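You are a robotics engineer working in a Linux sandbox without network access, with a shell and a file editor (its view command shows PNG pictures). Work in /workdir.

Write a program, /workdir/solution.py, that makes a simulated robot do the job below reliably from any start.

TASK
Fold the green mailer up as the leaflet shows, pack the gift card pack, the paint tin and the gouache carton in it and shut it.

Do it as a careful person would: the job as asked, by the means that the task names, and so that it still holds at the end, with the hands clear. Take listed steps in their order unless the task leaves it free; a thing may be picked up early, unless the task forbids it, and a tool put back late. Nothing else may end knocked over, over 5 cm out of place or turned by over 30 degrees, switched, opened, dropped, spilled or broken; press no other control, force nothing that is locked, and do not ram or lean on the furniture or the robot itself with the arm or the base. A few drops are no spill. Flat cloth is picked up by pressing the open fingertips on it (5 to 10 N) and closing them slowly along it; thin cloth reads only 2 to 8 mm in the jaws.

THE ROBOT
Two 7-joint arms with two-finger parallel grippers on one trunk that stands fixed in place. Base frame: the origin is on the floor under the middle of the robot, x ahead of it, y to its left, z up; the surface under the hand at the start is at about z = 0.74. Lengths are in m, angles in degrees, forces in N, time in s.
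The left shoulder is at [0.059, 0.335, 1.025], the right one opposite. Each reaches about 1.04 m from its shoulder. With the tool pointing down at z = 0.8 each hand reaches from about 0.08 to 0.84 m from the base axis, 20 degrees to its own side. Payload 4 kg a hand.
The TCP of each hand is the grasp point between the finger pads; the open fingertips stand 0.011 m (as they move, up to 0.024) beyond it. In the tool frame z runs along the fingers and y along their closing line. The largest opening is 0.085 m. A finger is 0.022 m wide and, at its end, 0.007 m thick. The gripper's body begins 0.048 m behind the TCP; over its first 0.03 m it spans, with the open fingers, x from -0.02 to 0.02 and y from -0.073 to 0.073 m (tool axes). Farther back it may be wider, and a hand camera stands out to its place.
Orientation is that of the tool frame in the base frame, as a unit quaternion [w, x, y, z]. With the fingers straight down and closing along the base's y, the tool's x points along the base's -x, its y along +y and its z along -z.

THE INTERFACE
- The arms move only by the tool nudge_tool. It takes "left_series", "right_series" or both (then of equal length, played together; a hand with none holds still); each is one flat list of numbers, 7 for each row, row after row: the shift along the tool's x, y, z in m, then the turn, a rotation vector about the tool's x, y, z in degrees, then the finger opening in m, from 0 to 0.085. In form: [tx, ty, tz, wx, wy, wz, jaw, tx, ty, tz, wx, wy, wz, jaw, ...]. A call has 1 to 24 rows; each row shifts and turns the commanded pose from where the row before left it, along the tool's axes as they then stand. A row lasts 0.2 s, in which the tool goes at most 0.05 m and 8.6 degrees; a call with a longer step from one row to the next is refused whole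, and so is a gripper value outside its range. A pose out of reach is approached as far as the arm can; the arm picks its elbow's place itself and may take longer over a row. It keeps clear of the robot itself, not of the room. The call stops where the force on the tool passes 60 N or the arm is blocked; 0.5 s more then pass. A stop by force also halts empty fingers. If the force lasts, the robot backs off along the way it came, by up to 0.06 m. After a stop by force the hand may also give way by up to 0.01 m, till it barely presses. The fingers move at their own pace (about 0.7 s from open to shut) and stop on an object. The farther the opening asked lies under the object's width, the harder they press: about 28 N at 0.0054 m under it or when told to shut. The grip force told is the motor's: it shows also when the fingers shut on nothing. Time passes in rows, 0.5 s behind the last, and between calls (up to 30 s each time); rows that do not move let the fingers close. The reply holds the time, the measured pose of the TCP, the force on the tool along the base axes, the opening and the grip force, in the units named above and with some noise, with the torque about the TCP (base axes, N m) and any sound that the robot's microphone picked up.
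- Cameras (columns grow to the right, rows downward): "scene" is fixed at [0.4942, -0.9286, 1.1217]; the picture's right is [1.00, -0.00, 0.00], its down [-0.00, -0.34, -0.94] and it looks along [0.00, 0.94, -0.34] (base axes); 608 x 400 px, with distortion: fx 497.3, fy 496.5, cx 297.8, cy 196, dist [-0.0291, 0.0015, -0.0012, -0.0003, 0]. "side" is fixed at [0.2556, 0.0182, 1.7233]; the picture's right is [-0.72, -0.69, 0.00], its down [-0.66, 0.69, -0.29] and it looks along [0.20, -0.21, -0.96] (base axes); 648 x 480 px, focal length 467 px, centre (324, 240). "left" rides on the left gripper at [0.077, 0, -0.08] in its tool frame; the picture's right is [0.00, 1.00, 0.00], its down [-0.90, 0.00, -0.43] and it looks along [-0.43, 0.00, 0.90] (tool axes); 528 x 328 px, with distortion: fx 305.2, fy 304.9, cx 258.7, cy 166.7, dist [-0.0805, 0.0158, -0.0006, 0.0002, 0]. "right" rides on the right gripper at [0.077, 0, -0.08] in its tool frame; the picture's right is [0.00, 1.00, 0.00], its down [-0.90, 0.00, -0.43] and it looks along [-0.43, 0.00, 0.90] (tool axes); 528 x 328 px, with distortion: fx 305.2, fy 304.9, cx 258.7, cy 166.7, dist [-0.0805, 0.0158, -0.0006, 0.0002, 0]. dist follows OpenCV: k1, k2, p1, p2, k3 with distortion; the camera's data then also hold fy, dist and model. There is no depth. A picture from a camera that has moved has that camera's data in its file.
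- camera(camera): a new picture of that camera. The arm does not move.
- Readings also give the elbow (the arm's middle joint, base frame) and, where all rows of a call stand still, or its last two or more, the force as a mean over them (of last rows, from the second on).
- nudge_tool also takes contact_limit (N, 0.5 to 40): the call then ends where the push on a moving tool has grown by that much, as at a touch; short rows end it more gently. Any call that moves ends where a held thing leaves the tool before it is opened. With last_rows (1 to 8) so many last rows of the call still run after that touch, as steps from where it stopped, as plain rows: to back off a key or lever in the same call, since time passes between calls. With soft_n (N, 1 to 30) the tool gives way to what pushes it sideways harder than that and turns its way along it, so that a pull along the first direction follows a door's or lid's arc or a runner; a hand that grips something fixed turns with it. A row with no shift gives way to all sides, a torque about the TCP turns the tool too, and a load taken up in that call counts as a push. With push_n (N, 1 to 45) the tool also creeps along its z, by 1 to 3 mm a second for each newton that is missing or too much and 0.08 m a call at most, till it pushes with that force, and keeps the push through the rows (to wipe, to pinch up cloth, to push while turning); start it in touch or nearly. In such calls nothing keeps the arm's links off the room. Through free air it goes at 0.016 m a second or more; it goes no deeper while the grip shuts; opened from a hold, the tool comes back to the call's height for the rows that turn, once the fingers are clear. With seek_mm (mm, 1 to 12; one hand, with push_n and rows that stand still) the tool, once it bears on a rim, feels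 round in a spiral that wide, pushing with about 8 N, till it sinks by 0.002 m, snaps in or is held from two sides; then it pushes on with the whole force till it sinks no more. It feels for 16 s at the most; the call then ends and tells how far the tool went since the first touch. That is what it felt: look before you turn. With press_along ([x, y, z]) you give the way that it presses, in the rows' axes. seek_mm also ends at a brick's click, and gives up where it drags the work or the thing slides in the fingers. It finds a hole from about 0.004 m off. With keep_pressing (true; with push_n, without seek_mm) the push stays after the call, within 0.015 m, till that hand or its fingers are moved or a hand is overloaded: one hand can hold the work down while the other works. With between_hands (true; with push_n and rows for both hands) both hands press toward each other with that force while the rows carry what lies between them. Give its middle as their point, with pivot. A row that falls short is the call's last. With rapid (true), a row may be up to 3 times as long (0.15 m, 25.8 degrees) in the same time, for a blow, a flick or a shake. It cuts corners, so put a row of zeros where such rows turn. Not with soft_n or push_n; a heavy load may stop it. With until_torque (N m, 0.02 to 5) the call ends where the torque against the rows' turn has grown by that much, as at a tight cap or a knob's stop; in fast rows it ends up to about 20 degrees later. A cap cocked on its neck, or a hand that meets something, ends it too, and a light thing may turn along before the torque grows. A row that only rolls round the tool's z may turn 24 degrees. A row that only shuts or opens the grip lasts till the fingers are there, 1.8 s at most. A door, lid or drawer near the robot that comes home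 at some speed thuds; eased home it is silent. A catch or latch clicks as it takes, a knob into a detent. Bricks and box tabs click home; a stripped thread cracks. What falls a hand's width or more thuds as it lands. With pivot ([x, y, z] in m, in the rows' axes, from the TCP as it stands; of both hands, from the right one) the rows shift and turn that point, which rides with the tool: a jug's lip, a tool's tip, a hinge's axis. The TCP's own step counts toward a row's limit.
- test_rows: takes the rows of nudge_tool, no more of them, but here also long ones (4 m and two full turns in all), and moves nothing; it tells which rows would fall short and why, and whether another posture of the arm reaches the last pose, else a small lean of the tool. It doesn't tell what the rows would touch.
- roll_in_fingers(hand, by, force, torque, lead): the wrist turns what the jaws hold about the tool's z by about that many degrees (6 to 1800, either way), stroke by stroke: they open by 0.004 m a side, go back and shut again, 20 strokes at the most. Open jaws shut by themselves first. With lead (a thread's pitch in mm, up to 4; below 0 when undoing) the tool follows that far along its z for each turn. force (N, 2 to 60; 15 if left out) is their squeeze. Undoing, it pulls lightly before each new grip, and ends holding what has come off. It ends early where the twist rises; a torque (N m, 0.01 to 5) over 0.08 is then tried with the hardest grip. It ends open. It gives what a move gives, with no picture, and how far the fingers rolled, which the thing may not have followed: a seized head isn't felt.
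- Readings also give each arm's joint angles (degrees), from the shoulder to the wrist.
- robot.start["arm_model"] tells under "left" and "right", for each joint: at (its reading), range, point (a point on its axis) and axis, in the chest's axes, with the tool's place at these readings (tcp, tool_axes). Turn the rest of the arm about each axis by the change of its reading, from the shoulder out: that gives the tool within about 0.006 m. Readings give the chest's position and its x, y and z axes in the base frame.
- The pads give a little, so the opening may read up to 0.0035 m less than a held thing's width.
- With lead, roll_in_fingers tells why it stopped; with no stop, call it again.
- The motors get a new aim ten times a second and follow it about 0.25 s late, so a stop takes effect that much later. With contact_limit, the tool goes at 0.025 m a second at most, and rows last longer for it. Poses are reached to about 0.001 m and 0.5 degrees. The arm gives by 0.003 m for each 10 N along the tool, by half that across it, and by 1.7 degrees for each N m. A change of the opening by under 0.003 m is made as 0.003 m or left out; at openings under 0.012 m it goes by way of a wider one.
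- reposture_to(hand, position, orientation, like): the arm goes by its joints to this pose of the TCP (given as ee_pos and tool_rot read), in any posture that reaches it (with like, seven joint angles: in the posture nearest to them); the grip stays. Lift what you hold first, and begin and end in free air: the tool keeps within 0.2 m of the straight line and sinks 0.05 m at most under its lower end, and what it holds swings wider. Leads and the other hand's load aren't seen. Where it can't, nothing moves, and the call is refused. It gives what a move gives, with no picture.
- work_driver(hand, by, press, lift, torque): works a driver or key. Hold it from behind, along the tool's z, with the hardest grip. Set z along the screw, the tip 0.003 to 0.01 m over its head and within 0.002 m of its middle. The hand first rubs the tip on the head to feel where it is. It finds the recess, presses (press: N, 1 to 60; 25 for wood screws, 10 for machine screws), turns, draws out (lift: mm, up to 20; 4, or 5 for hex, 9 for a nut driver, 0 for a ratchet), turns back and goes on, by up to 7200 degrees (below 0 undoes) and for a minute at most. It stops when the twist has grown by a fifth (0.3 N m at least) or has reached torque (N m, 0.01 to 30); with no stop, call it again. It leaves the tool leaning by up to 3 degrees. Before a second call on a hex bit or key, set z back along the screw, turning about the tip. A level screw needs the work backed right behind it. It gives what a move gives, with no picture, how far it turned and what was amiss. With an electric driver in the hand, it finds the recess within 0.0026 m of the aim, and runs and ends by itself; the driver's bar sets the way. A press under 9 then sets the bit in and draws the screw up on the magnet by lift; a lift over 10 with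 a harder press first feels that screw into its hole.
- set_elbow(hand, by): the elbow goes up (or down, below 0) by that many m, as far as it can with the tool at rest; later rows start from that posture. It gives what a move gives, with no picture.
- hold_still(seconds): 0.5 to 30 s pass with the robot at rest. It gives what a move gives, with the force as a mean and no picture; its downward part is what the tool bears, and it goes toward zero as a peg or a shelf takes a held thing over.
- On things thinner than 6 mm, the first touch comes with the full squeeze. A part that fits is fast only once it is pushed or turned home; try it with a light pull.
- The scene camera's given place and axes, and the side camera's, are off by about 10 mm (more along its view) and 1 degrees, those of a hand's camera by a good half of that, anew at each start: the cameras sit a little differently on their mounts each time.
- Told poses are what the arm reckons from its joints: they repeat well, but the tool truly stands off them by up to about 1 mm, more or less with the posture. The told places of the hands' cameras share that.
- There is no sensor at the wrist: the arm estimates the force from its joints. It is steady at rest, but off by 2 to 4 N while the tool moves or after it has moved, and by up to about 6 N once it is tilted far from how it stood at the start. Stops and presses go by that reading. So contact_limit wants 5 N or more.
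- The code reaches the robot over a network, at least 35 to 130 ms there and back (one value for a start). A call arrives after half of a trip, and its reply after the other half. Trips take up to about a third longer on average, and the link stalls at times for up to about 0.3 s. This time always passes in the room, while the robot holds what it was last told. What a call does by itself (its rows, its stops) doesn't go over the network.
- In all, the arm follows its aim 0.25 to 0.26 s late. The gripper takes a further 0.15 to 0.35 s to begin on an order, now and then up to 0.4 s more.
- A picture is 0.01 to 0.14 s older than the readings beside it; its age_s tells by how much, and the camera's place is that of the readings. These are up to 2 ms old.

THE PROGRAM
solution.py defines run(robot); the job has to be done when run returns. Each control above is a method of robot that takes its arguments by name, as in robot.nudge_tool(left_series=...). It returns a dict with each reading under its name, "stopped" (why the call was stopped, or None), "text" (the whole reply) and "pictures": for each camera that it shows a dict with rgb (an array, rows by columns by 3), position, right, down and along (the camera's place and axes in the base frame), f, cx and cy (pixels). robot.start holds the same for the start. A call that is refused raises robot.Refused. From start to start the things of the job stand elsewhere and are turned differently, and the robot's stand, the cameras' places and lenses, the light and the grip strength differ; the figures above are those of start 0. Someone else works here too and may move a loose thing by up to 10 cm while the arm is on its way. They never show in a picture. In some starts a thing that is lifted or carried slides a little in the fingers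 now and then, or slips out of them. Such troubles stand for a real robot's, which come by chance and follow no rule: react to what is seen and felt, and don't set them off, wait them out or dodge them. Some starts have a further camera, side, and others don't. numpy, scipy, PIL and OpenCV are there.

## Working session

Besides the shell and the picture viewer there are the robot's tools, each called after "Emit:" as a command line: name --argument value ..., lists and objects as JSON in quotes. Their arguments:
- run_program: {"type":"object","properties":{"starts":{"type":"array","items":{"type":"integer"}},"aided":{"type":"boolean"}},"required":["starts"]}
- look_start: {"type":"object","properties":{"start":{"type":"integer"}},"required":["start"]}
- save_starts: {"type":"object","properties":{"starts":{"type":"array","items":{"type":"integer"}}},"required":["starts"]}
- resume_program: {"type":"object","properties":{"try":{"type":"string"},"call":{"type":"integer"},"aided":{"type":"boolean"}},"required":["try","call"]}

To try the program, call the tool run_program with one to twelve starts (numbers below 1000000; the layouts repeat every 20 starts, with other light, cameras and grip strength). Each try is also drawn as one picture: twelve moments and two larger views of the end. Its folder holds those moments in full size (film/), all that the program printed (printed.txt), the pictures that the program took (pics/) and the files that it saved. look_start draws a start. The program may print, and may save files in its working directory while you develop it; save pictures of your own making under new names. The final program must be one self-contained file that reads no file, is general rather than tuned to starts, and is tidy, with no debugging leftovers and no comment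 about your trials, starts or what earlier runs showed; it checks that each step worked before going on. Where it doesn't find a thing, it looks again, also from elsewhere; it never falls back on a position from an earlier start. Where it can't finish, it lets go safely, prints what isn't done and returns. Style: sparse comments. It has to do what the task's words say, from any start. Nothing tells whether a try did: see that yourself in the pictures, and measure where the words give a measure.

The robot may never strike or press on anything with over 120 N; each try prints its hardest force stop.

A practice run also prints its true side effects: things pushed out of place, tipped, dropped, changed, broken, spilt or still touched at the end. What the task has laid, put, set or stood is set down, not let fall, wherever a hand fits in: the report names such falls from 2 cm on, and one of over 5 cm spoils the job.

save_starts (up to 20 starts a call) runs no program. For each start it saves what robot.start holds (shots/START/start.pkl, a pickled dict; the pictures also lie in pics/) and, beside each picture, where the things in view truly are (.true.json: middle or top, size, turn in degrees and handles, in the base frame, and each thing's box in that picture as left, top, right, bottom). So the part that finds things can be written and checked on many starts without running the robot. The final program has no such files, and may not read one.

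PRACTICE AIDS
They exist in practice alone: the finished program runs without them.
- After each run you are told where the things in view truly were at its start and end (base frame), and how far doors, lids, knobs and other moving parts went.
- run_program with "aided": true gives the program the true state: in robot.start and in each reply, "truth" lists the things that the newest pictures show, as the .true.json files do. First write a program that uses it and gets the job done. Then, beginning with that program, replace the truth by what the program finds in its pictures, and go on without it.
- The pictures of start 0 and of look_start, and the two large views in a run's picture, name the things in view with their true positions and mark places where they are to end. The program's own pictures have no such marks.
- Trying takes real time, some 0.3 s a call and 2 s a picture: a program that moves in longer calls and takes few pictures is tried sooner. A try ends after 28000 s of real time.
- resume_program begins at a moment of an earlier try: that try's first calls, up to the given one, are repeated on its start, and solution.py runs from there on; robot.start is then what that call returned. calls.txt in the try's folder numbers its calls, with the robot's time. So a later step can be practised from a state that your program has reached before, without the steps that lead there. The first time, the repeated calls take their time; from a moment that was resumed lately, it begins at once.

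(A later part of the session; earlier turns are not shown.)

```bash
cd /workdir && wc -l src/*.py && cat src/d.py
```

```text
  186 src/a.py
  212 src/b.py
   96 src/c.py
  644 src/d.py
   98 src/debug.py
 1236 total
# ---------------------------------------------------------------- the job

HOME = (0.42, -0.21, -90)
TRAY = 4


def hands(B):
    """The hand on the frame's +u side, and the other one."""
    return HANDS[::-B.side]


def touching(B, p, normal, az, lean, toward):
    """Shut fingertips laid against a panel whose middle plane goes through p."""
    R, n = B.tool(p, az, lean, toward).R, B.R @ normal
    return B.tool(p + normal * (HINGE + 10 * abs(R[:, 0] @ n) + 5 * abs(R[:, 1] @ n)), az, lean, toward)


def front_grip(B, wall=90, tilt=0):
    """The left hand's hold on the front wall, that wall at an angle and the base tilted up about its back crease."""
    pose = B.turn(B.tool((-62, -54, HINGE + 36), 0), (0, -54, HINGE), X, 90 - wall)
    return B.turn(pose, (0, 54, HINGE), X, -tilt)


def side_chain(outer, inner, s):
    """The point s mm along the inner side wall, and that wall's outward normal, at the two walls' angles."""
    way = [np.array([cosd(a), 0, sind(a)]) for a in (outer, (outer + inner) / 2, inner)]
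    return np.array([88, 0, HINGE]) + 63.3 * way[0] + 6.7 * way[1] + s * way[2], np.cross(Y, way[2])


def around(item, F, floor, spare=-4):
    """The hand about an item that stands at F on the level `floor`, open by `spare` more than its width."""
    return jawed(F.tool((0, 0, floor + 5), 0, jaw=item.width), item.width + spare)


class Job:
    def __init__(self, robot):
        self.rig = Rig(robot)
        self.B = self.edge = self.clutter = self.load = None

    # -- finding things

    def survey(self):
        """Finds the blank, the table's edge and the goods, and calibrates the hand cameras on the blank."""
        g = self.rig
        g.posture('left', upright(0.45, 0.22, 1.08, 180), [-10, 26, -38, 84, 16, 76, 151])
        g.posture('right', upright(0.45, -0.26, 1.08, 180), [-34, 35, -77, 85, 34, 86, 138])
        views = [((0.42, 0.05, 180), (0.44, -0.26, 180)), ((0.42, 0.05, -90), (0.42, -0.33, -90)),
                 ((0.42, 0.20, 90), (0.42, -0.04, 90))]
        for z in (1.10, 1.13, 1.16):
            shots = []
            for view in views:
                g.move(**{h: [upright(x, y, z, az)] * 3 for h, (x, y, az) in zip(HANDS, view)})
                shots += g.look(*HANDS)
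            views.reverse()
            for mount in g.mounts.values():
                mount[:] = 0
            rough = search(shots[1::2], Frame(0.45, -0.15, 0), BLANK, 200, 180)
            self.B, share = fit(shots, rough, BLANK, list(g.mounts.values()))
            self.edge = table_edge(shots)
            if share > 0.75 and self.edge:
                self.clutter = clutter(shots, self.B, self.edge)
                return
        raise Trouble("the blank or the table's edge is not to be seen")

    def sight(self, model, eyes, least):
        """Where the mailer is seen, also when it has been moved; None if the pictures don't show it."""
        shots = self.rig.look(*eyes)
        B, share = fit(shots, self.B, model)
        if share < least:
            B, share = fit(shots, search(shots, self.B, model, 120, 48), model)
        return B if share >= least else None

    def unmoved(self, model, eyes, least, mm, degrees):
        B, share = fit(self.rig.look(*eyes), self.B, model)
        return share >= least and B.near(self.B, mm, degrees)

    def sight_blank(self):
        F = Frame(*self.B.o[:2], -90)
        for z in (150, 200, 260):
            self.rig.move(left=[F.tool((-115, 0, z), 125, jaw=85)] * 3, right=[F.tool((115, 0, z), 55, jaw=85)] * 3)
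            B = self.sight(BLANK, HANDS, 0.6)
            if B:
                return B
        raise Trouble('the blank is not to be seen')

    # -- front and back wall

    def slide_route(self, goal):
        """The way to slide the blank to the goal that keeps it farthest from the other things and the trunk."""
        B = self.B

        def cost(way):
            crowding = sum(np.sum(np.clip(25 - gap_to_blank(F, self.clutter), 0, None) ** 2) for F in way)
            overhang = sum(max(0, 190 - 1000 * F.point(BLANK[0])[:, 0].min()) ** 2 for F in way)
            return crowding + 10 * overhang + 30 * len(way)

        vias = [Frame(x, y, yaw) for x in (B.o[0], goal.o[0] + 0.05) for y in (B.o[1], goal.o[1] - 0.02)
                for yaw in (B.yaw, goal.yaw)]
        return min([B.way_to(goal)] + [B.way_to(via) + via.way_to(goal) for via in vias], key=cost)

    def slide_to_edge(self):
        """Slides the blank under two fingertips till its front wall overhangs the table."""
        g, goal = self.rig, Frame(self.edge + 0.101, -0.23, -90)

        def tips(F, z):
            half = wrap(goal.yaw - B.yaw) / 2
            v = np.clip(2 * half, -40, 40)
            return {'left': F.tool((-120, -v, z - 2), 100 + half, 14, 185 + half),
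                    'right': F.tool((120, v, z), 70 + half, 15, 70 + half)}

        for _ in range(6):
            B = self.B = self.sight_blank()
            if 1000 * abs(B.o[0] - goal.o[0]) + abs(wrap(B.yaw - goal.yaw)) < 5 and B.near(goal, 20, 3):
                return
            g.move(**tips(B, 90))
            if not self.unmoved(BLANK, HANDS, 0.4, 12, 5):
                continue
            g.move(**tips(B, 15))
            g.move(step=5, **tips(B, 0))
            way = self.slide_route(Frame(*(goal.o + 0.1 * (goal.o - B.o))[:2], goal.yaw + 0.1 * wrap(goal.yaw - B.yaw)))
            g.move(step=12, **{h: [tips(F, 0)[h] for F in way] for h in HANDS})
            g.move(**tips(way[-1], 50))
            self.B = goal
        raise Trouble("the blank would not slide to the table's edge")

    def raise_front(self):
        """Hooks the overhanging front wall up with one finger and pinches it."""
        g = self.rig

        def hook(angle, gap, dip=11, jaw=70):
            p = (-62, -54 - 63 * cosd(angle) - gap, HINGE + 63 * sind(angle))
            return B.tool(p, 0, 15, -90, jaw, (0, jaw / 2, -dip))

        for _ in range(3):
            self.slide_to_edge()
            B = self.B
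            g.move(left=drawn(hook(0, 5), 80), right=B.tool((-20, 60, 70), 135, 35, 45))
            g.move(left=drawn(hook(0, 5), 20), right=B.tool((-55, 42, 20), 135, 35, 45))
            if not self.unmoved(BLANK, HANDS, 0.3, 5, 3):
                g.move(**{h: moved(g.aim[h], Z * 100) for h in HANDS})
                continue
            g.move(step=6, left=hook(0, 5), right=B.tool((-55, 42, -1), 135, 35, 45))
            g.steady = {'right'}
            g.move(step=2, left=hook(0, -3))
            g.move(step=4, left=[hook(*w) for w in ((8, -3), (20, -2.5), (35, -2), (50, -1.5), (75, -1.5))])
            g.move(step=4, left=[hook(75, -1.5, 25, jaw) for jaw in (70, 40, 14)])
            g.move(left=front_grip(B, 75))
            g.steady = {'left'}
            g.move(right=drawn(g.cmd['right'], 100))
            if self.holds('left'):
                return
            self.let_go('left')
        raise Trouble('the front wall could not be picked up')

    def holds(self, hand, low=1.5, high=5):
        return low < self.rig.opening(hand) < high

    def let_go(self, hand):
        g = self.rig
        g.steady.discard(hand)
        g.move(**{hand: [jawed(g.aim[hand], 24)] * 2})
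        g.move(**{hand: drawn(g.aim[hand], 70)})

    def carry(self, hand, x, y, yaw, **others):
        g, B, goal = self.rig, self.B, Frame(x, y, yaw)
        way = [B.carry(g.aim[hand], F) for F in B.way_to(goal)]
        g.move(**{hand: [moved(pose, Z * 0.5) for pose in way] + way[-1:]}, **others)
        self.B = goal
        if not self.holds(hand, high=12):
            raise Trouble('the mailer slipped out of the fingers')

    def bend_back(self):
        """Pins the lid and swings the base up, which starts the back wall's crease."""
        g, B = self.rig, self.B

        def pin(z, out=0):
            return B.tool((45 + out, 140 + out / 2, z), 120, 45, 30)

        swing = [(82, 5), (74, 10), (60, 20), (48, 32), (38, 45), (28, 58), (20, 70), (12, 82), (4, 93), (-4, 103)]
        g.move(left=front_grip(B), right=pin(100, 40))
        g.move(right=pin(15))
        g.move(step=5, right=pin(3))
        g.steady = set(HANDS)
        g.move(left=[front_grip(B, *w) for w in swing])
        g.wait('left', 3)
        g.move(left=[front_grip(B, *w) for w in swing[:4:-1]])
        g.steady = {'left'}
        g.move(right=[pin(20, 10), pin(40, 60), B.tool((260, 150, 100), 100, 40, 10)])
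        g.move(left=[front_grip(B, *w) for w in ((38, 45), (50, 32), (62, 20), (76, 10), (90, 0), (105, 0))])

    def overbend_back(self):
        """Folds the back wall far over, so that it springs back to upright."""
        g = self.rig
        self.carry('left', 0.42, -0.15, -175, right=self.B.tool((300, 110, 150), 90, 40, 0))
        B = self.B

        def push(angle, lean, r=54):
            p = np.array([0, 54 + r * cosd(angle), HINGE + r * sind(angle)])
            return touching(B, p, np.array([0, sind(angle), -cosd(angle)]), 180, lean, 90)

        g.move(right=[B.tool((0, v, z), 180, 60, 90) for v, z in ((260, 60), (200, 40), (140, 40))])
        way = ((55, 60, 105), (70, 57, 105), (85, 52, 105), (100, 45, 95), (115, 38, 82), (128, 34, 72), (138, 32, 72), (148, 32, 72))
        g.move(step=8, turn=6, right=[push(a, lean) for a, lean, _ in way], left=[front_grip(B, w) for *_, w in way])
        for angle in (156, 164, 170, 175):
            g.move(step=4, right=[push(angle, 32, 52)] * 8)
        g.wait('right', 5)
        g.move(step=10, right=[push(*w) for w in ((155, 32), (135, 32), (120, 35), (100, 45), (80, 52), (60, 55))])
        g.move(right=B.tool((60, 280, 140), 180, 45, 90), left=front_grip(B))
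        self.carry('left', 0.42, -0.22, -90, right=Frame(0.42, -0.22, -90).tool((280, 0, 130), 90, 45))

    def raise_back(self):
        self.carry('left', min(self.B.o[0], 0.385), -0.22, -90)
        self.bend_back()
        for _ in range(2):
            self.overbend_back()
            self.watch(230, -20, 220)
            angle = best_angle(self.rig.look('right'), self.B, half_made)
            self.rig.move(right=self.B.tool((280, 0, 130), 90, 45))
            if angle >= 65:
                return
        raise Trouble('the back wall does not stay up')

    # -- side walls

    def fold_ear(self, B, end):
        """Sweeps the ear of the back (end = 1) or front (-1) wall inward, far enough for it to stay."""
        g, h = self.rig, hands(B)[0]

        def tip(angle, gap=0):
            way, normal = np.array([[cosd(angle), -end * sind(angle), 0], [sind(angle), end * cosd(angle), 0]])
            return touching(B, np.array([85, end * 55, 10]) + 40 * way + gap * normal, normal, 90, 52, 0)

        first, behind = (-45, B.tool((98, 114, 10), 90, 52)) if end > 0 else (-5, tip(-5, 15))
        g.move(**{h: [drawn(behind, 70), behind]})
        g.move(step=10, **{h: [tip(a) for a in np.linspace(first, 155, 12)]})
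        g.wait(h, 3)
        g.move(step=15, **{h: [tip(135, 1), tip(115, 2), tip(95, 4), drawn(tip(85, 8), 70)]})

    def roll_side(self, B, lifted):
        """Gets under the side wall while the other hand holds the mailer `lifted`, and rolls it over the ears."""
        g, (h, holder), v = self.rig, hands(B), -6
        level = g.aim[holder]

        def lead(outer, inner, s, lean, jaw=0):
            p, n = side_chain(outer, inner, s)
            return B.tool(p + v * Y + n * (HINGE + 3.5 * abs(sind(inner + lean))), 90, lean, 0, jaw, (0, -jaw / 2 - 3.5, 0))

        def fork(outer, inner, s, r):
            p, n = side_chain(outer, inner, s)
            p, q = p + n * HINGE, np.array([88, 0, HINGE]) + rot(Y, -outer) @ [r, 0, -HINGE]
            d = p - q
            return B.tool((p + q) / 2 + v * Y, 90, np.degrees(np.arctan2(d[2], -d[0])), 0, np.linalg.norm(d))

        g.move(**{h: B.tool((250, v, 60), 90, 52)})
        g.move(step=15, **{holder: lifted, h: B.tool((240, v, 9), 90, 50)})
        g.move(step=10, **{h: [B.tool((206, v, 9), 90, 50), B.tool((198, v, 21), 90, 57)]})
        g.move(step=10, **{holder: level, h: B.tool((190, v, 36), 90, 58)})
        g.move(step=10, **{h: [lead(*w, 44, 58) for w in ((25, 41), (40, 58), (55, 77), (70, 100))]})
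        g.move(step=5, **{h: lead(82, 122, 42, 56, 30)})
        for w in ((88, 142, 40, 50), (90, 162, 40, 47), (90, 185, 40, 43), (90, 205, 40, 40), (90, 222, 42, 35),
                  (90, 235, 48, 24), (90, 245, 52, 16)):
            g.move(step=4, turn=4, **{h: fork(*w)})
        self.lock_side(B, v)

    def lock_side(self, B, v):
        """Works the inner wall up to the outer one, drags its tabs down into their slots and presses the top flat."""
        g, h = self.rig, hands(B)[0]

        def astride(z, jaw):
            return B.tool((89.4, v, z), 90, jaw=jaw, at=(0, jaw / 2, 0))

        g.clicks = 0
        for z in (12, 10, 9, 9, 8, 8, 7, 7):
            width = g.opening(h)
            g.move(step=3, **{h: [astride(z, width + 3)] * 2})
            g.move(step=2, **{h: [jawed(astride(z, max(width - 6, 9.4)), 0)] * 3})
            if g.opening(h) < 12:
                for z in (4, 0, -3, -6, -9):
                    if g.clicks < 2 and g.force(h)[2] < 38:
                        g.move(step=2, **{h: jawed(astride(z, 9.4), 0)})
                g.move(step=6, **{h: jawed(astride(5, 9.4), 0)})
            if g.clicks >= 2:
                break
        g.move(**{h: [B.tool((84.6, v, 12), 90, jaw=26)] * 3 + [B.tool((84.6, v, 85), 90, jaw=26), B.tool((83, 0, 78), 90)]})
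        for z in (62, 55, 51, 48):
            g.move(step=3, **{h: B.tool((83, 0, z), 90)})
            if g.force(h)[2] > 20:
                break
        g.move(**{h: B.tool((83, 0, 80), 90)})
        if g.clicks < 2:
            raise Trouble("a side wall's tabs did not click home")

    def right_side(self):
        g, B = self.rig, self.B
        self.fold_ear(B, 1)
        self.fold_ear(B, -1)
        self.roll_side(B, B.turn(front_grip(B, 75), (-219, 0, 0), Y, -8))
        g.move(step=15, right=[B.tool((84.6, 0, z), 90, jaw=30) for z in (80, 80, 34)])
        g.move(right=[B.tool((84.6, 0, 34), 90, jaw=14), jawed(B.tool((84.6, 0, 34), 90, jaw=9), 0)])
        if not self.holds('right', 7, 12):
            raise Trouble('the right side wall is not shut')
        g.steady.add('right')
        self.let_go('left')

    def left_side(self):
        g = self.rig
        self.carry('right', 0.39, -0.345, -90)
        M = self.B.mirrored(-1)
        self.fold_ear(M, 1)
        self.fold_ear(M, -1)
        self.roll_side(M, M.turn(g.aim['right'], (-88, 0, 0), Y, -11))
        g.move(left=moved(g.aim['left'], (0, 60, 60)))

    # -- the lid's wings and flap

    def pinch_front(self, B):
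        g, h = self.rig, hands(B)[0]

        def at(z, jaw):
            return B.tool((62, -54, z), 90 - 90 * B.side, jaw=jaw)

        g.move(**{h: at(110, 30)})
        g.move(step=15, **{h: [at(75, 30), at(37, 30)]})
        g.move(**{h: [at(37, 14), at(37, 0)]})
        if not self.holds(h):
            raise Trouble('the front wall could not be gripped')
        g.steady.add(h)

    def swing_panel(self, hand, fork, jaw, top, rest):
        """Takes a panel loosely between the fingers, swings it to `top` and leaves it at `rest`."""
        g = self.rig
        g.move(**{hand: [moved(drawn(fork(0, 70), 100), Z * 25), drawn(fork(0, 70), 65)]})
        g.move(step=15, **{hand: [fork(0, j) for j in (70, 30, 14)]})
        g.move(**{hand: fork(0, jaw)})
        g.move(**{hand: [fork(a, jaw) for a in np.linspace(0, top, 18)]})
        g.move(**{hand: [fork(a, jaw) for a in np.linspace(top, rest, 10)]})
        g.move(step=15, **{hand: [fork(rest, 20), drawn(fork(rest, 20), 70)]})

    def fold_wing(self, B):
        out, face = lid_way(-27), lid_way(63)

        def fork(angle, jaw):
            e = cosd(angle) * X + sind(angle) * face
            return B.along(LID_HINGE + 77 * X + 62 * out + 28 * e, cosd(20) * out + sind(20) * e, sind(20) * out - cosd(20) * e, jaw)

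        self.swing_panel(hands(B)[0], fork, 7, 130, 65)

    def fold_flap(self, B):
        def fork(angle, jaw):
            e = lid_way(angle - 27)
            p = LID_HINGE + LID_LENGTH * lid_way(-27) + 40 * e + 20 * X
            return B.along(p, cosd(48) * e + sind(48) * X, cosd(48) * X - sind(48) * e, jaw)

        self.swing_panel(hands(B)[0], fork, 6, 108, 55)

    def crease_wing(self, B):
        """Squeezes the wing flat onto the lid, so that it springs back to square."""
        g, h, out, face = self.rig, hands(B)[0], lid_way(-28), lid_way(62)

        def at(u, behind, jaw=38):
            p = LID_HINGE + (u + 4.6) * X + 52 * out + (jaw / 2 - behind) * face
            return B.along(p, cosd(25) * X + sind(25) * out, cosd(25) * out - sind(25) * X, jaw)

        g.move(**{h: B.tool((150, 70, 200), 90, 30, 20, 38)})
        g.move(**{h: [moved(at(140, 12), Z * 25), at(122, 12)]})
        g.move(step=6, **{h: [at(96, 12), at(78, 8), at(58, 5)]})
        g.move(step=5, **{h: [at(56, 3, 22), at(42, 3, 22)]})
        g.move(**{h: [at(42, 2, jaw) for jaw in (14, 9, 9)]})
        g.wait(h, 3)
        g.move(step=15, **{h: [at(42, 4, 22), at(50, 6, 36), at(100, 6, 36), at(130, 6, 36)]})
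        g.move(**{h: B.tool((160, 30, 170), 90, 25, 0, 38)})

    def fold_lid_parts(self):
        g = self.rig
        self.carry('right', *HOME, left=moved(g.aim['left'], (0, 90, 0)))
        self.pinch_front(self.B.mirrored(-1))
        self.let_go('right')
        self.fold_wing(self.B)
        self.crease_wing(self.B)
        self.let_go('left')
        g.move(left=self.B.mirrored(-1).tool((200, -20, 150), 90, 20))
        self.pinch_front(self.B)
        self.carry('right', 0.42, -0.11, -90, left=moved(g.aim['left'], (0, 110, 0)))
        self.fold_wing(self.B.mirrored(-1))
        self.carry('right', 0.44, -0.22, -90)
        self.fold_flap(self.B.mirrored(-1))
        self.carry('right', 0.42, -0.32, -90)
        self.crease_wing(self.B.mirrored(-1))
        self.carry('right', *HOME, left=moved(g.aim['left'], (0, 110, 0)))
        self.let_go('right')

    def lid_parts(self):
        g = self.rig
        for _ in range(2):
            self.fold_lid_parts()
            self.bring_home()
            g.move(**{hands(B)[0]: [B.tool((200, -60, 230), -30, 30, -30, 85)] * 2 for B in (self.B, self.B.mirrored(-1))})
            shots = g.look(*HANDS)
            if all(best_angle(shots, self.B, lambda a: box_panels(**{part: a})) >= least
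                   for part, least in (('flap', 25), ('right', 70), ('left', 70))):
                return
            self.pinch_front(self.B)
        raise Trouble("the lid's wings and flap do not stay folded")

    # -- packing

    def watch(self, u=150, v=-45, z=175):
        self.rig.move(right=[self.B.tool((u, v, z), -20, 18, -10, 85)] * 2)

    def box_at_home(self):
        return self.unmoved(OPEN_BOX, ['right'], 0.55, 6, 3)

    def sight_box(self):
        for place in ((150, -45, 175), (190, -90, 240), (140, -120, 300)):
            self.watch(*place)
            B = self.sight(OPEN_BOX, ['right'], 0.65)
            if B:
                return B
        raise Trouble('the mailer is not to be seen')

    def bring_home(self):
        """Looks at the open mailer and, if it has been moved, carries it back."""
        for _ in range(3):
            self.watch()
            if self.box_at_home():
                return
            for _ in range(2):
                self.B = self.sight_box()
            self.pinch_front(self.B)
            self.carry('right', *HOME)
            self.let_go('right')
        raise Trouble('the mailer does not stay in its place')

    def seek(self, item):
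        """Looks over the table for the item, from one place after another."""
        g = self.rig
        for x, y, az in ((0.45, 0.15, -90), (0.42, 0.2, 180), (0.45, 0.3, 90), (0.42, 0, 180), (0.42, -0.1, -90)):
            g.move(left=moved(g.aim['left'], Z * max(0, 1050 - 1000 * g.aim['left'].p[2])))
            g.move(left=[upright(x, y, 1.05, az)] * 2)
            F, match = find_item(g.look('left')[0], item, (0.45, y), 230, 4)
            if match > 0.55:
                return F
        raise Trouble(f'the {item.name} is not to be seen')

    def in_box(self, F):
        return (np.abs(self.B.local(F.o)[:2]) < (80, 53)).all()

    def over(self, item, u, v, floor, spare=-4):
        return around(item, Frame(*self.B.point((u, v, 0))[:2], self.B.yaw + item.azimuth), floor, spare)

    def grips(self, item):
        return abs(self.rig.opening('left') - item.width) < 2.6

    def grasp(self, item, F, floor, spare):
        """Goes down about the item and grips it. `load` is then the item as it lies, flat or on its side."""
        g = self.rig
        touched = g.go(step=5, touch=8, left=around(item, F, floor, spare))
        short = (g.cmd['left'].p - g.aim['left'].p)[2] * 1000 if touched else 0
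        for lying in (item, item._replace(width=item.tall, tall=item.width)) if short < 7 else ():
            g.go(left=[around(lying, F, floor + short, s) for s in (4, -4, -4)])
            if self.grips(lying):
                self.load = lying
                return True
        g.move(left=[jawed(g.cmd['left'], item.width + spare)] * 2)
        return False

    def pick(self, item):
        """Takes the item up from the tray or the table; False if it lies in the mailer."""
        g, F = self.rig, None
        for _ in range(6):
            F = F or self.seek(item)
            if self.in_box(F):
                return False
            for floor in (105, 35):
                g.move(left=around(item, F, floor, 24))
                seen, match = find_item(g.look('left')[0], item, F.o, 120, TRAY)
                still = match > 0.5 and np.linalg.norm(seen.o - F.o) < 0.012
                if floor > 100 or not still:
                    F = seen
                if not still:
                    break
            if still and self.grasp(item, F, TRAY, 24):
                return True
            g.move(left=drawn(g.cmd['left'], 50))
            F = F if match > 0.5 else None
        raise Trouble(f'the {item.name} could not be picked up')

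    def bring(self, *way, **how):
        """Moves the load; False if it has slipped out."""
        self.rig.go(left=list(way), **how)
        if not self.grips(self.load):
            self.load = None
        return bool(self.load)

    def bring_over(self):
        """Takes the load over the front wall to above its seat, once the mailer is seen in its place."""
        parked, (u, v, _) = drawn(self.rig.cmd['left'], 35), self.load.seat
        way = [self.over(self.load, *p) for p in ((-190, -55, 45), (-170, -55, 82), (-40, -55, 82), (u, -30, 82), (u, v, 80))]
        for _ in range(3):
            if not (self.bring(parked) and self.bring(way[0])):
                return False
            if self.box_at_home():
                if not self.bring(*way[1:]):
                    return False
                if self.box_at_home():
                    return True
                if not self.bring(*way[::-1]):
                    return False
            if not self.bring(parked):
                return False
            self.bring_home()
        raise Trouble('the mailer does not stay in its place')

    def set_down(self):
        g, item, (u, v, floor) = self.rig, self.load, self.load.seat
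        seated = (self.bring(self.over(item, u, v, floor + 18), step=15, touch=15)
                  and self.bring(self.over(item, u, v, floor - 3), step=3, touch=7))
        g.move(left=[jawed(g.cmd['left'], item.width + 7)] * 3)
        self.load = None
        return seated

    def look_in(self, item):
        """Where the item lies in the mailer, or None."""
        g = self.rig
        u, _, z = self.B.local(g.cmd['left'].p)
        g.move(left=moved(g.cmd['left'], Z * max(0, 100 - z)))
        way = [(-190, -55, max(z, 100)), (-190, -55, 100), (-40, -55, 100)] if u < -100 or z > 150 else []
        g.move(left=[self.over(item, *p, 7) for p in way + [(item.seat[0], -30, 100)] * 2])
        F, match = find_item(g.look('left')[0], item, self.B.o, 70, item.seat[2])
        return F if match > 0.45 and self.in_box(F) else None

    def reseat(self, item, F):
        """Sets an item that lies off its seat down anew; False if there is no need or no room for the hand."""
        (u, v, floor), place = item.seat, self.B.local(F.o)[:2]
        turn = wrap(2 * (F.yaw - self.B.yaw - item.azimuth)) / 2
        hand = np.abs(rot(Z, item.azimuth + turn)[:2, 1]) * (item.width / 2 + 36 - floor / 2)
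        if np.linalg.norm(place - (u, v)) < 9 and abs(turn) < 9 or (np.abs(place) + hand > (84, 57)).any():
            return False
        F = Frame(*F.o[:2], self.B.yaw + wrap(item.azimuth + turn, -150) % -180)
        self.rig.move(left=around(item, F, 80, 12))
        if self.grasp(item, F, floor, 12) and self.bring(around(self.load, F, floor + 25), self.over(self.load, u, v, floor + 25), step=10):
            self.set_down()
        return True

    def pack(self, item):
        for _ in range(4):
            picked = self.pick(item)
            seated = picked and self.bring_over() and self.set_down()
            F = self.look_in(item)
            for _ in range(2):
                if F and self.reseat(item, F):
                    F = self.look_in(item) or F
            self.rig.move(left=[self.over(item, u, -55, 100, 7) for u in (-40, -190)])
            if F or seated or not picked:
                return
        raise Trouble(f'the {item.name} could not be packed')

    def pack_all(self):
        self.bring_home()
        for item in GOODS:
            self.pack(item)

    # -- shutting

    def brace(self):
        """One finger presses on the left wall, to keep the mailer in its place."""
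        g = self.rig

        def at(z):
            return self.B.mirrored(-1).tool((86.5, -10, z), 90, 38, 0, 20, (0, -10, 0))

        for _ in range(3):
            self.bring_home()
            g.move(left=[moved(drawn(at(85), 60), Z * 10), at(72)])
            if self.box_at_home():
                g.move(step=3, left=at(58))
                g.steady = {'left'}
                return
            g.move(left=drawn(at(72), 150))
        raise Trouble('the mailer does not stay in its place')

    def close_lid(self):
        """Leads the flap in and presses the lid down. Returns how far (mm) it stood proud under the finger."""
        g, B, jaw = self.rig, self.B, 45

        def lead(lid, flap, r, lean, gap=0):
            n, y = lid_way(lid + flap - 90), lid_way(90 - lean)
            p = LID_HINGE + LID_LENGTH * lid_way(lid) + r * lid_way(lid + flap)
            return B.tool(p + n * (HINGE + gap + 3.5 * abs(n @ y)) - y * (3.5 + jaw / 2), 0, lean, 90, jaw)

        def press(lid, lean, jaw=62, gap=0):
            p = LID_HINGE + 63 * lid_way(lid) + lid_way(lid - 90) * (HINGE + gap - 3) + lid_way(90 - lean) * jaw / 2
            return B.tool(p, 0, lean, 90, jaw)

        g.move(right=B.tool((150, 70, 235), 0, 10, 30, jaw))
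        g.move(right=[moved(lead(-27, 52, 36, 15, 20), Z * 45), lead(-27, 52, 36, 15, 14)])
        g.move(step=6, right=[lead(*w) for w in ((-27, 52, 36, 15), (-12, 58, 36, 10), (3, 64, 36, 5), (15, 71, 36, 1),
                                                  (25, 80, 36, -2), (35, 91, 36, -5))])
        for w in ((45, 105, 36, -6), (52, 117, 36, -8), (58, 115, 36, -13), (64, 110, 32, -15), (70, 105, 25, -11), (75, 101, 18, -7)):
            g.move(step=6, right=lead(*w))
        g.move(step=4, right=[press(76, -7, 52), press(78, -6)])
        for w in ((85, -2), (90, 0), (94, 0)):
            g.move(step=4, right=press(*w))
        g.wait('right', 3)
        proud = (g.pose('right').p - press(90, 0).p)[2] * 1000
        g.move(step=8, right=press(90, 0, gap=50))
        return proud

    def shut(self):
        g = self.rig
        for _ in range(2):
            self.brace()
            proud = self.close_lid()
            g.steady = set()
            g.move(left=drawn(g.aim['left'], 100))
            self.watch()
            if proud < 5 and self.sight(SHUT_BOX, ['right'], 0.82):
                return
        raise Trouble('the lid does not stay shut')

    def withdraw(self):
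        g = self.rig
        g.steady, g.cmd = set(), {h: g.pose(h)._replace(jaw=g.cmd[h].jaw) for h in HANDS}
        if self.load:
            g.go(step=5, touch=8, left=moved(g.cmd['left'], -Z * 100))
        for h in HANDS:
            pose = jawed(g.pose(h), min(85, g.opening(h) + 16))
            g.go(**{h: [pose] * 3})
            g.go(step=10, touch=20, **{h: drawn(pose, 80)})


def run(robot):
    job = Job(robot)
    steps = [('find the blank', job.survey), ('raise the front wall', job.raise_front), ('raise the back wall', job.raise_back),
             ('roll the right side', job.right_side), ('roll the left side', job.left_side),
             ("fold the lid's wings and flap", job.lid_parts), ('pack the goods', job.pack_all), ('shut the lid', job.shut)]
    for i, (_, step) in enumerate(steps):
        try:
            step()
        except Exception as why:
            print(f'Stopped, as {why}. Not done:', '; '.join(name for name, _ in steps[i:]))
            job.withdraw()
            return
    print('The mailer is folded, packed and shut.')
```

```bash
cd /workdir && cat src/a.py src/c.py
```

```text
"""Folds the green mailer, packs the three goods in it and shuts it.

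Places on the mailer are (u, v, z) in mm from the middle of its base: u to the right, v toward the lid.
"""
from collections import namedtuple

import cv2
import numpy as np
from scipy.ndimage import map_coordinates
from scipy.spatial.transform import Rotation

X, Y, Z = np.eye(3)
TABLE = 0.740
HANDS = ('left', 'right')
Pose = namedtuple('Pose', 'p R jaw')


class Trouble(Exception):
    pass


# ---------------------------------------------------------------- geometry

def sind(a):
    return np.sin(np.radians(a))


def cosd(a):
    return np.cos(np.radians(a))


def wrap(a, lo=-180):
    return (a - lo) % 360 + lo


def unit(v):
    return np.asarray(v, float) / np.linalg.norm(v)


def fromvec(v):
    return Rotation.from_rotvec(np.radians(v)).as_matrix()


def tovec(R):
    return np.degrees(Rotation.from_matrix(R).as_rotvec())


def rot(axis, angle):
    return fromvec(unit(axis) * angle)


def down(az):
    """Tool axes with the fingers straight down and the tool's x at this azimuth."""
    return np.array([[cosd(az), sind(az), 0], [sind(az), -cosd(az), 0], [0, 0, -1.]])


def azimuth_and_lean(R):
    n = np.cross(R[:, 2], Z)
    s = np.linalg.norm(n)
    lean = n / max(s, 1e-9) * np.degrees(np.arctan2(s, -R[2, 2]))
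    x = fromvec(-lean) @ R[:, 0]
    return np.degrees(np.arctan2(x[1], x[0])), lean


def tip_reach(opening):
    """How far the fingertips stand beyond the TCP (m)."""
    return np.sqrt(0.0575 ** 2 - (opening / 2 - 0.0057) ** 2) - 0.033


def moved(pose, mm):
    return pose._replace(p=pose.p + np.asarray(mm, float) / 1000)


def drawn(pose, mm):
    return moved(pose, -pose.R[:, 2] * mm)


def jawed(pose, mm):
    return pose._replace(jaw=mm / 1000)


class Frame:
    """A place on the table. With side = -1 it is mirrored, so one motion serves both halves of the mailer."""

    def __init__(self, x, y, yaw, side=1):
        self.o, self.yaw, self.side = np.array([x, y, TABLE]), yaw, side
        self.R = rot(Z, yaw) * [side, 1, 1]

    def mirrored(self, side):
        return Frame(*self.o[:2], self.yaw, side)

    def point(self, p):
        return self.o + np.asarray(p, float) @ self.R.T / 1000

    def local(self, p):
        return (p - self.o) @ self.R * 1000

    def tool(self, p, az, lean=0, toward=0, jaw=0, at=(0, 0, 0)):
        """The pose with the fingertips (or the tool's point `at` from them) on p, the hand leaning toward an azimuth."""
        R = self.R @ rot((-sind(toward), cosd(toward), 0), lean) @ down(az)
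        p = self.point(p) - R @ (Z * tip_reach(jaw / 1000) + np.array(at) / 1000)
        return Pose(p, R * [1, self.side, 1], jaw / 1000)

    def along(self, p, back, x, jaw):
        """The pose with the fingertips on p and the hand in the direction `back` from them."""
        z, x = -self.R @ back, self.R @ x
        return Pose(self.point(p) - z * tip_reach(jaw / 1000), np.array([x, np.cross(z, x), z]).T, jaw / 1000)

    def turn(self, pose, p, axis, angle):
        Q, c = self.R @ rot(axis, angle) @ self.R.T, self.point(p)
        return Pose(c + Q @ (pose.p - c), Q @ pose.R, pose.jaw)

    def carry(self, pose, other):
        Q = other.R @ self.R.T
        return Pose(other.o + Q @ (pose.p - self.o), Q @ pose.R, pose.jaw)

    def way_to(self, other):
        turn = wrap(other.yaw - self.yaw)
        n = 2 + int(max(abs(turn) / 6, np.linalg.norm(other.o - self.o) / 0.025))
        return [Frame(*(self.o + (other.o - self.o) * t)[:2], self.yaw + turn * t) for t in np.linspace(0, 1, n)]

    def near(self, other, mm, degrees):
        return np.linalg.norm(other.o - self.o) < mm / 1000 and abs(wrap(other.yaw - self.yaw)) < degrees


def upright(x, y, z, az):
    return Pose(np.array([x, y, z]), down(az), 0.085)


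# ---------------------------------------------------------------- the mailer's shape

THICK = 2.7
HINGE = THICK / 2
LID_HINGE = np.array([0, 54, 63 + HINGE])
LID_LENGTH = 104.5


def arc(u, v, r, a0, a1):
    return [(u + r * cosd(a), v + r * sind(a)) for a in np.linspace(a0, a1, 5)]


WING = [(0, 2), (15.5, 6.6), (28, 14.8), (41.7, 29.4), (54, 46.8), (54, 79.4), (0, 98.6)]
FLAP = [(72.5, 0), *arc(50.5, 35.5, 22, 0, 90)]


def blank_outline():
    side = [(219.5, 48.7), (158, 51.4), (151.3, 51.5), (151.3, 55.5), (85, 55.5),
            (85, 56.5), (135, 56.5), (135, 98), (112, 113), (85, 115), (85, 117)]
    half = [*arc(0, -117, 11, 90, 0), *[(u, -v) for u, v in side[::-1]], *side, (77, 117),
            *[(77 + u, 117 + v) for u, v in WING], (77, 221.5), *[(u, 221.5 + v) for u, v in FLAP]]
    return np.array([(u, v, THICK) for u, v in half] + [(-u, v, THICK) for u, v in half[:0:-1]])


def lid_way(angle):
    """From the lid's hinge toward its far edge; 0 is upright, 90 shut."""
    return np.array([0, -sind(angle), cosd(angle)])


def lid_panels(hinge, lid, flap, wings):
    out, face = lid_way(lid), lid_way(lid + 90)
    top = [hinge + u * X + s * out for u, s in ((77, 0), (77, LID_LENGTH), (-77, LID_LENGTH), (-77, 0))]
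    tuck = [hinge + LID_LENGTH * out + side * u * X + s * lid_way(lid + flap) for side in (1, -1) for u, s in FLAP[::side]]
    return [top, tuck, *[[hinge + side * (77 + d * cosd(wing)) * X + s * out + d * sind(wing) * face for d, s in WING]
                         for side, wing in zip((1, -1), wings)]]


def box_panels(lid=-29, flap=48, right=98, left=98):
    base = np.array([(89.3, 55.3, 0), (-89.3, 55.3, 0), (-89.3, -55.3, 0), (89.3, -55.3, 0)])
    walls = [[a, b, b + 65.3 * Z, a + 65.3 * Z] for a, b in zip(base, np.roll(base, 1, 0))]
    return [np.array(panel) for panel in (base, *walls, *lid_panels(LID_HINGE, lid, flap, (right, left)))]


def half_made(back):
    """The mailer with its sides still flat and its back wall at an angle."""
    foot = np.array([0, 54, HINGE])
    hinge = foot + 63 * lid_way(back - 90)
    flat = [(219, 52, 0), (-219, 52, 0), (-219, -52, 0), (219, -52, 0)]
    wall = [foot + 85 * X, foot - 85 * X, hinge - 85 * X, hinge + 85 * X]
    return [np.array(panel) for panel in (flat, wall, *lid_panels(hinge, max(back - 120, -90), 0, (0, 0)))]


BLANK = [blank_outline()]
OPEN_BOX = box_panels()
SHUT_BOX = box_panels(90, 90)


# ---------------------------------------------------------------- moving

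class Rig:
    """Moves the hands through absolute poses. Hands in `steady` are kept on their last aim meanwhile."""

    def __init__(self, robot):
        self.robot, self.last = robot, robot.start
        self.cmd = {h: self.pose(h) for h in HANDS}
        self.aim, self.rest, self.steady, self.clicks = dict(self.cmd), {}, set(), 0
        self.mounts = {h: np.zeros(6) for h in HANDS}

    def pose(self, hand):
        w, *xyz = self.last[hand + '_tool_rot']
        return Pose(np.array(self.last[hand + '_ee_pos'], float), Rotation.from_quat([*xyz, w]).as_matrix(),
                    float(np.clip(self.last[hand + '_grip_width'], 0, 0.085)))

    def opening(self, hand):
        return self.last[hand + '_grip_width'] * 1000

    def force(self, hand):
        return np.array(self.last[hand + '_contact_force'], float)

    def look(self, *hands):
        return [Shot(self.robot.camera(camera=h)['pictures'][h], self.mounts[h]) for h in hands]

    def posture(self, hand, pose, joints):
        *xyz, w = Rotation.from_matrix(pose.R).as_quat().tolist()
        self.last = self.robot.reposture_to(hand=hand, position=pose.p.tolist(), orientation=[w, *xyz], like=joints)
        self.cmd[hand] = self.aim[hand] = self.pose(hand)

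    def turning(self, hand, a, b):
        """The size of the turn from a to b and its course; large ones go the way round that the wrist allows."""
        v = tovec(a.R.T @ b.R)
        if np.linalg.norm(v) < 50:
            return np.linalg.norm(v), lambda t: a.R @ fromvec(v * t)
        (az0, lean0), (az1, lean1) = azimuth_and_lean(a.R), azimuth_and_lean(b.R)
        wrist = self.last[hand + '_joint angles'][6]
        az0 = wrap(az0, 140 - wrist if hand == 'left' else wrist - 155)
        az1 = wrap(az1, 140 if hand == 'left' else -170)
        size = abs(az1 - az0) + np.linalg.norm(lean1 - lean0)
        return size, lambda t: fromvec(lean0 + (lean1 - lean0) * t) @ down(az0 + (az1 - az0) * t)

    def rows(self, ways, step, turn):
        rows, now = [], {h: self.cmd[h] for h in ways}
        for i in range(max(map(len, ways.values()))):
            goal = {h: way[min(i, len(way) - 1)] for h, way in ways.items()}
            turns = {h: self.turning(h, now[h], goal[h]) for h in ways}
            n = max(np.ceil(max(np.linalg.norm(goal[h].p - now[h].p) * 1000 / step, turns[h][0] / turn, 1)) for h in ways)
            rows += [{h: Pose(now[h].p + (goal[h].p - now[h].p) * t, turns[h][1](t), goal[h].jaw) for h in ways}
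                     for t in np.arange(1, n + 1) / n]
            now = goal
        return rows

    def series(self, hand, poses):
        """The poses as steps. The robot rounds these, so `cmd` follows the rounded ones."""
        numbers = []
        for b in poses:
            a = self.cmd[hand]
            shift, turn = np.round((b.p - a.p) @ a.R, 4), np.round(tovec(a.R.T @ b.R), 1)
            self.cmd[hand] = Pose(a.p + a.R @ shift, a.R @ fromvec(turn), b.jaw)
            numbers += [*shift.tolist(), *turn.tolist(), float(b.jaw)]
        return numbers

    def go(self, step=40, turn=8, touch=None, **ways):
        """Plays the ways given by hand, at `step` mm a row. Returns why it stopped short, or None."""
        ways = {**{h: [self.aim[h]] for h in self.steady}, **{h: w if isinstance(w, list) else [w] for h, w in ways.items()}}
        self.aim.update({h: way[-1] for h, way in ways.items()})
        rows = self.rows(ways, step, turn)
        while rows:
            series = {h + '_series': self.series(h, [row[h] for row in rows[:24]]) for h in ways}
            self.last = self.robot.nudge_tool(**series, **({'contact_limit': touch} if touch else {}))
            self.clicks += self.last['text'].count('click')
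            why = self.last['stopped'] or ('out of reach' if 'out of reach' in self.last['text'] else None)
            if why:
                i = np.argmin([sum(np.linalg.norm(row[h].p - self.pose(h).p) for h in ways) for row in rows[:24]])
                self.cmd.update({h: self.pose(h)._replace(jaw=rows[i][h].jaw) for h in ways})
                self.rest = {h: [row[h] for row in rows[i:]] for h in ways}
                return why
            rows = rows[24:]
        return None

    def move(self, step=40, turn=8, **ways):
        """As go, but all the way: a panel that slides out from between the fingers is no reason to stop."""
        for _ in range(5):
            why = self.go(step, turn, **ways)
            if not why:
                return
            if 'left the tool' not in why:
                break
            ways = self.rest
        raise Trouble('a move fell short: ' + why)

    def wait(self, hand, seconds):
        self.move(**{hand: [self.aim[hand]] * max(1, int((seconds - 0.5) / 0.2))})
```

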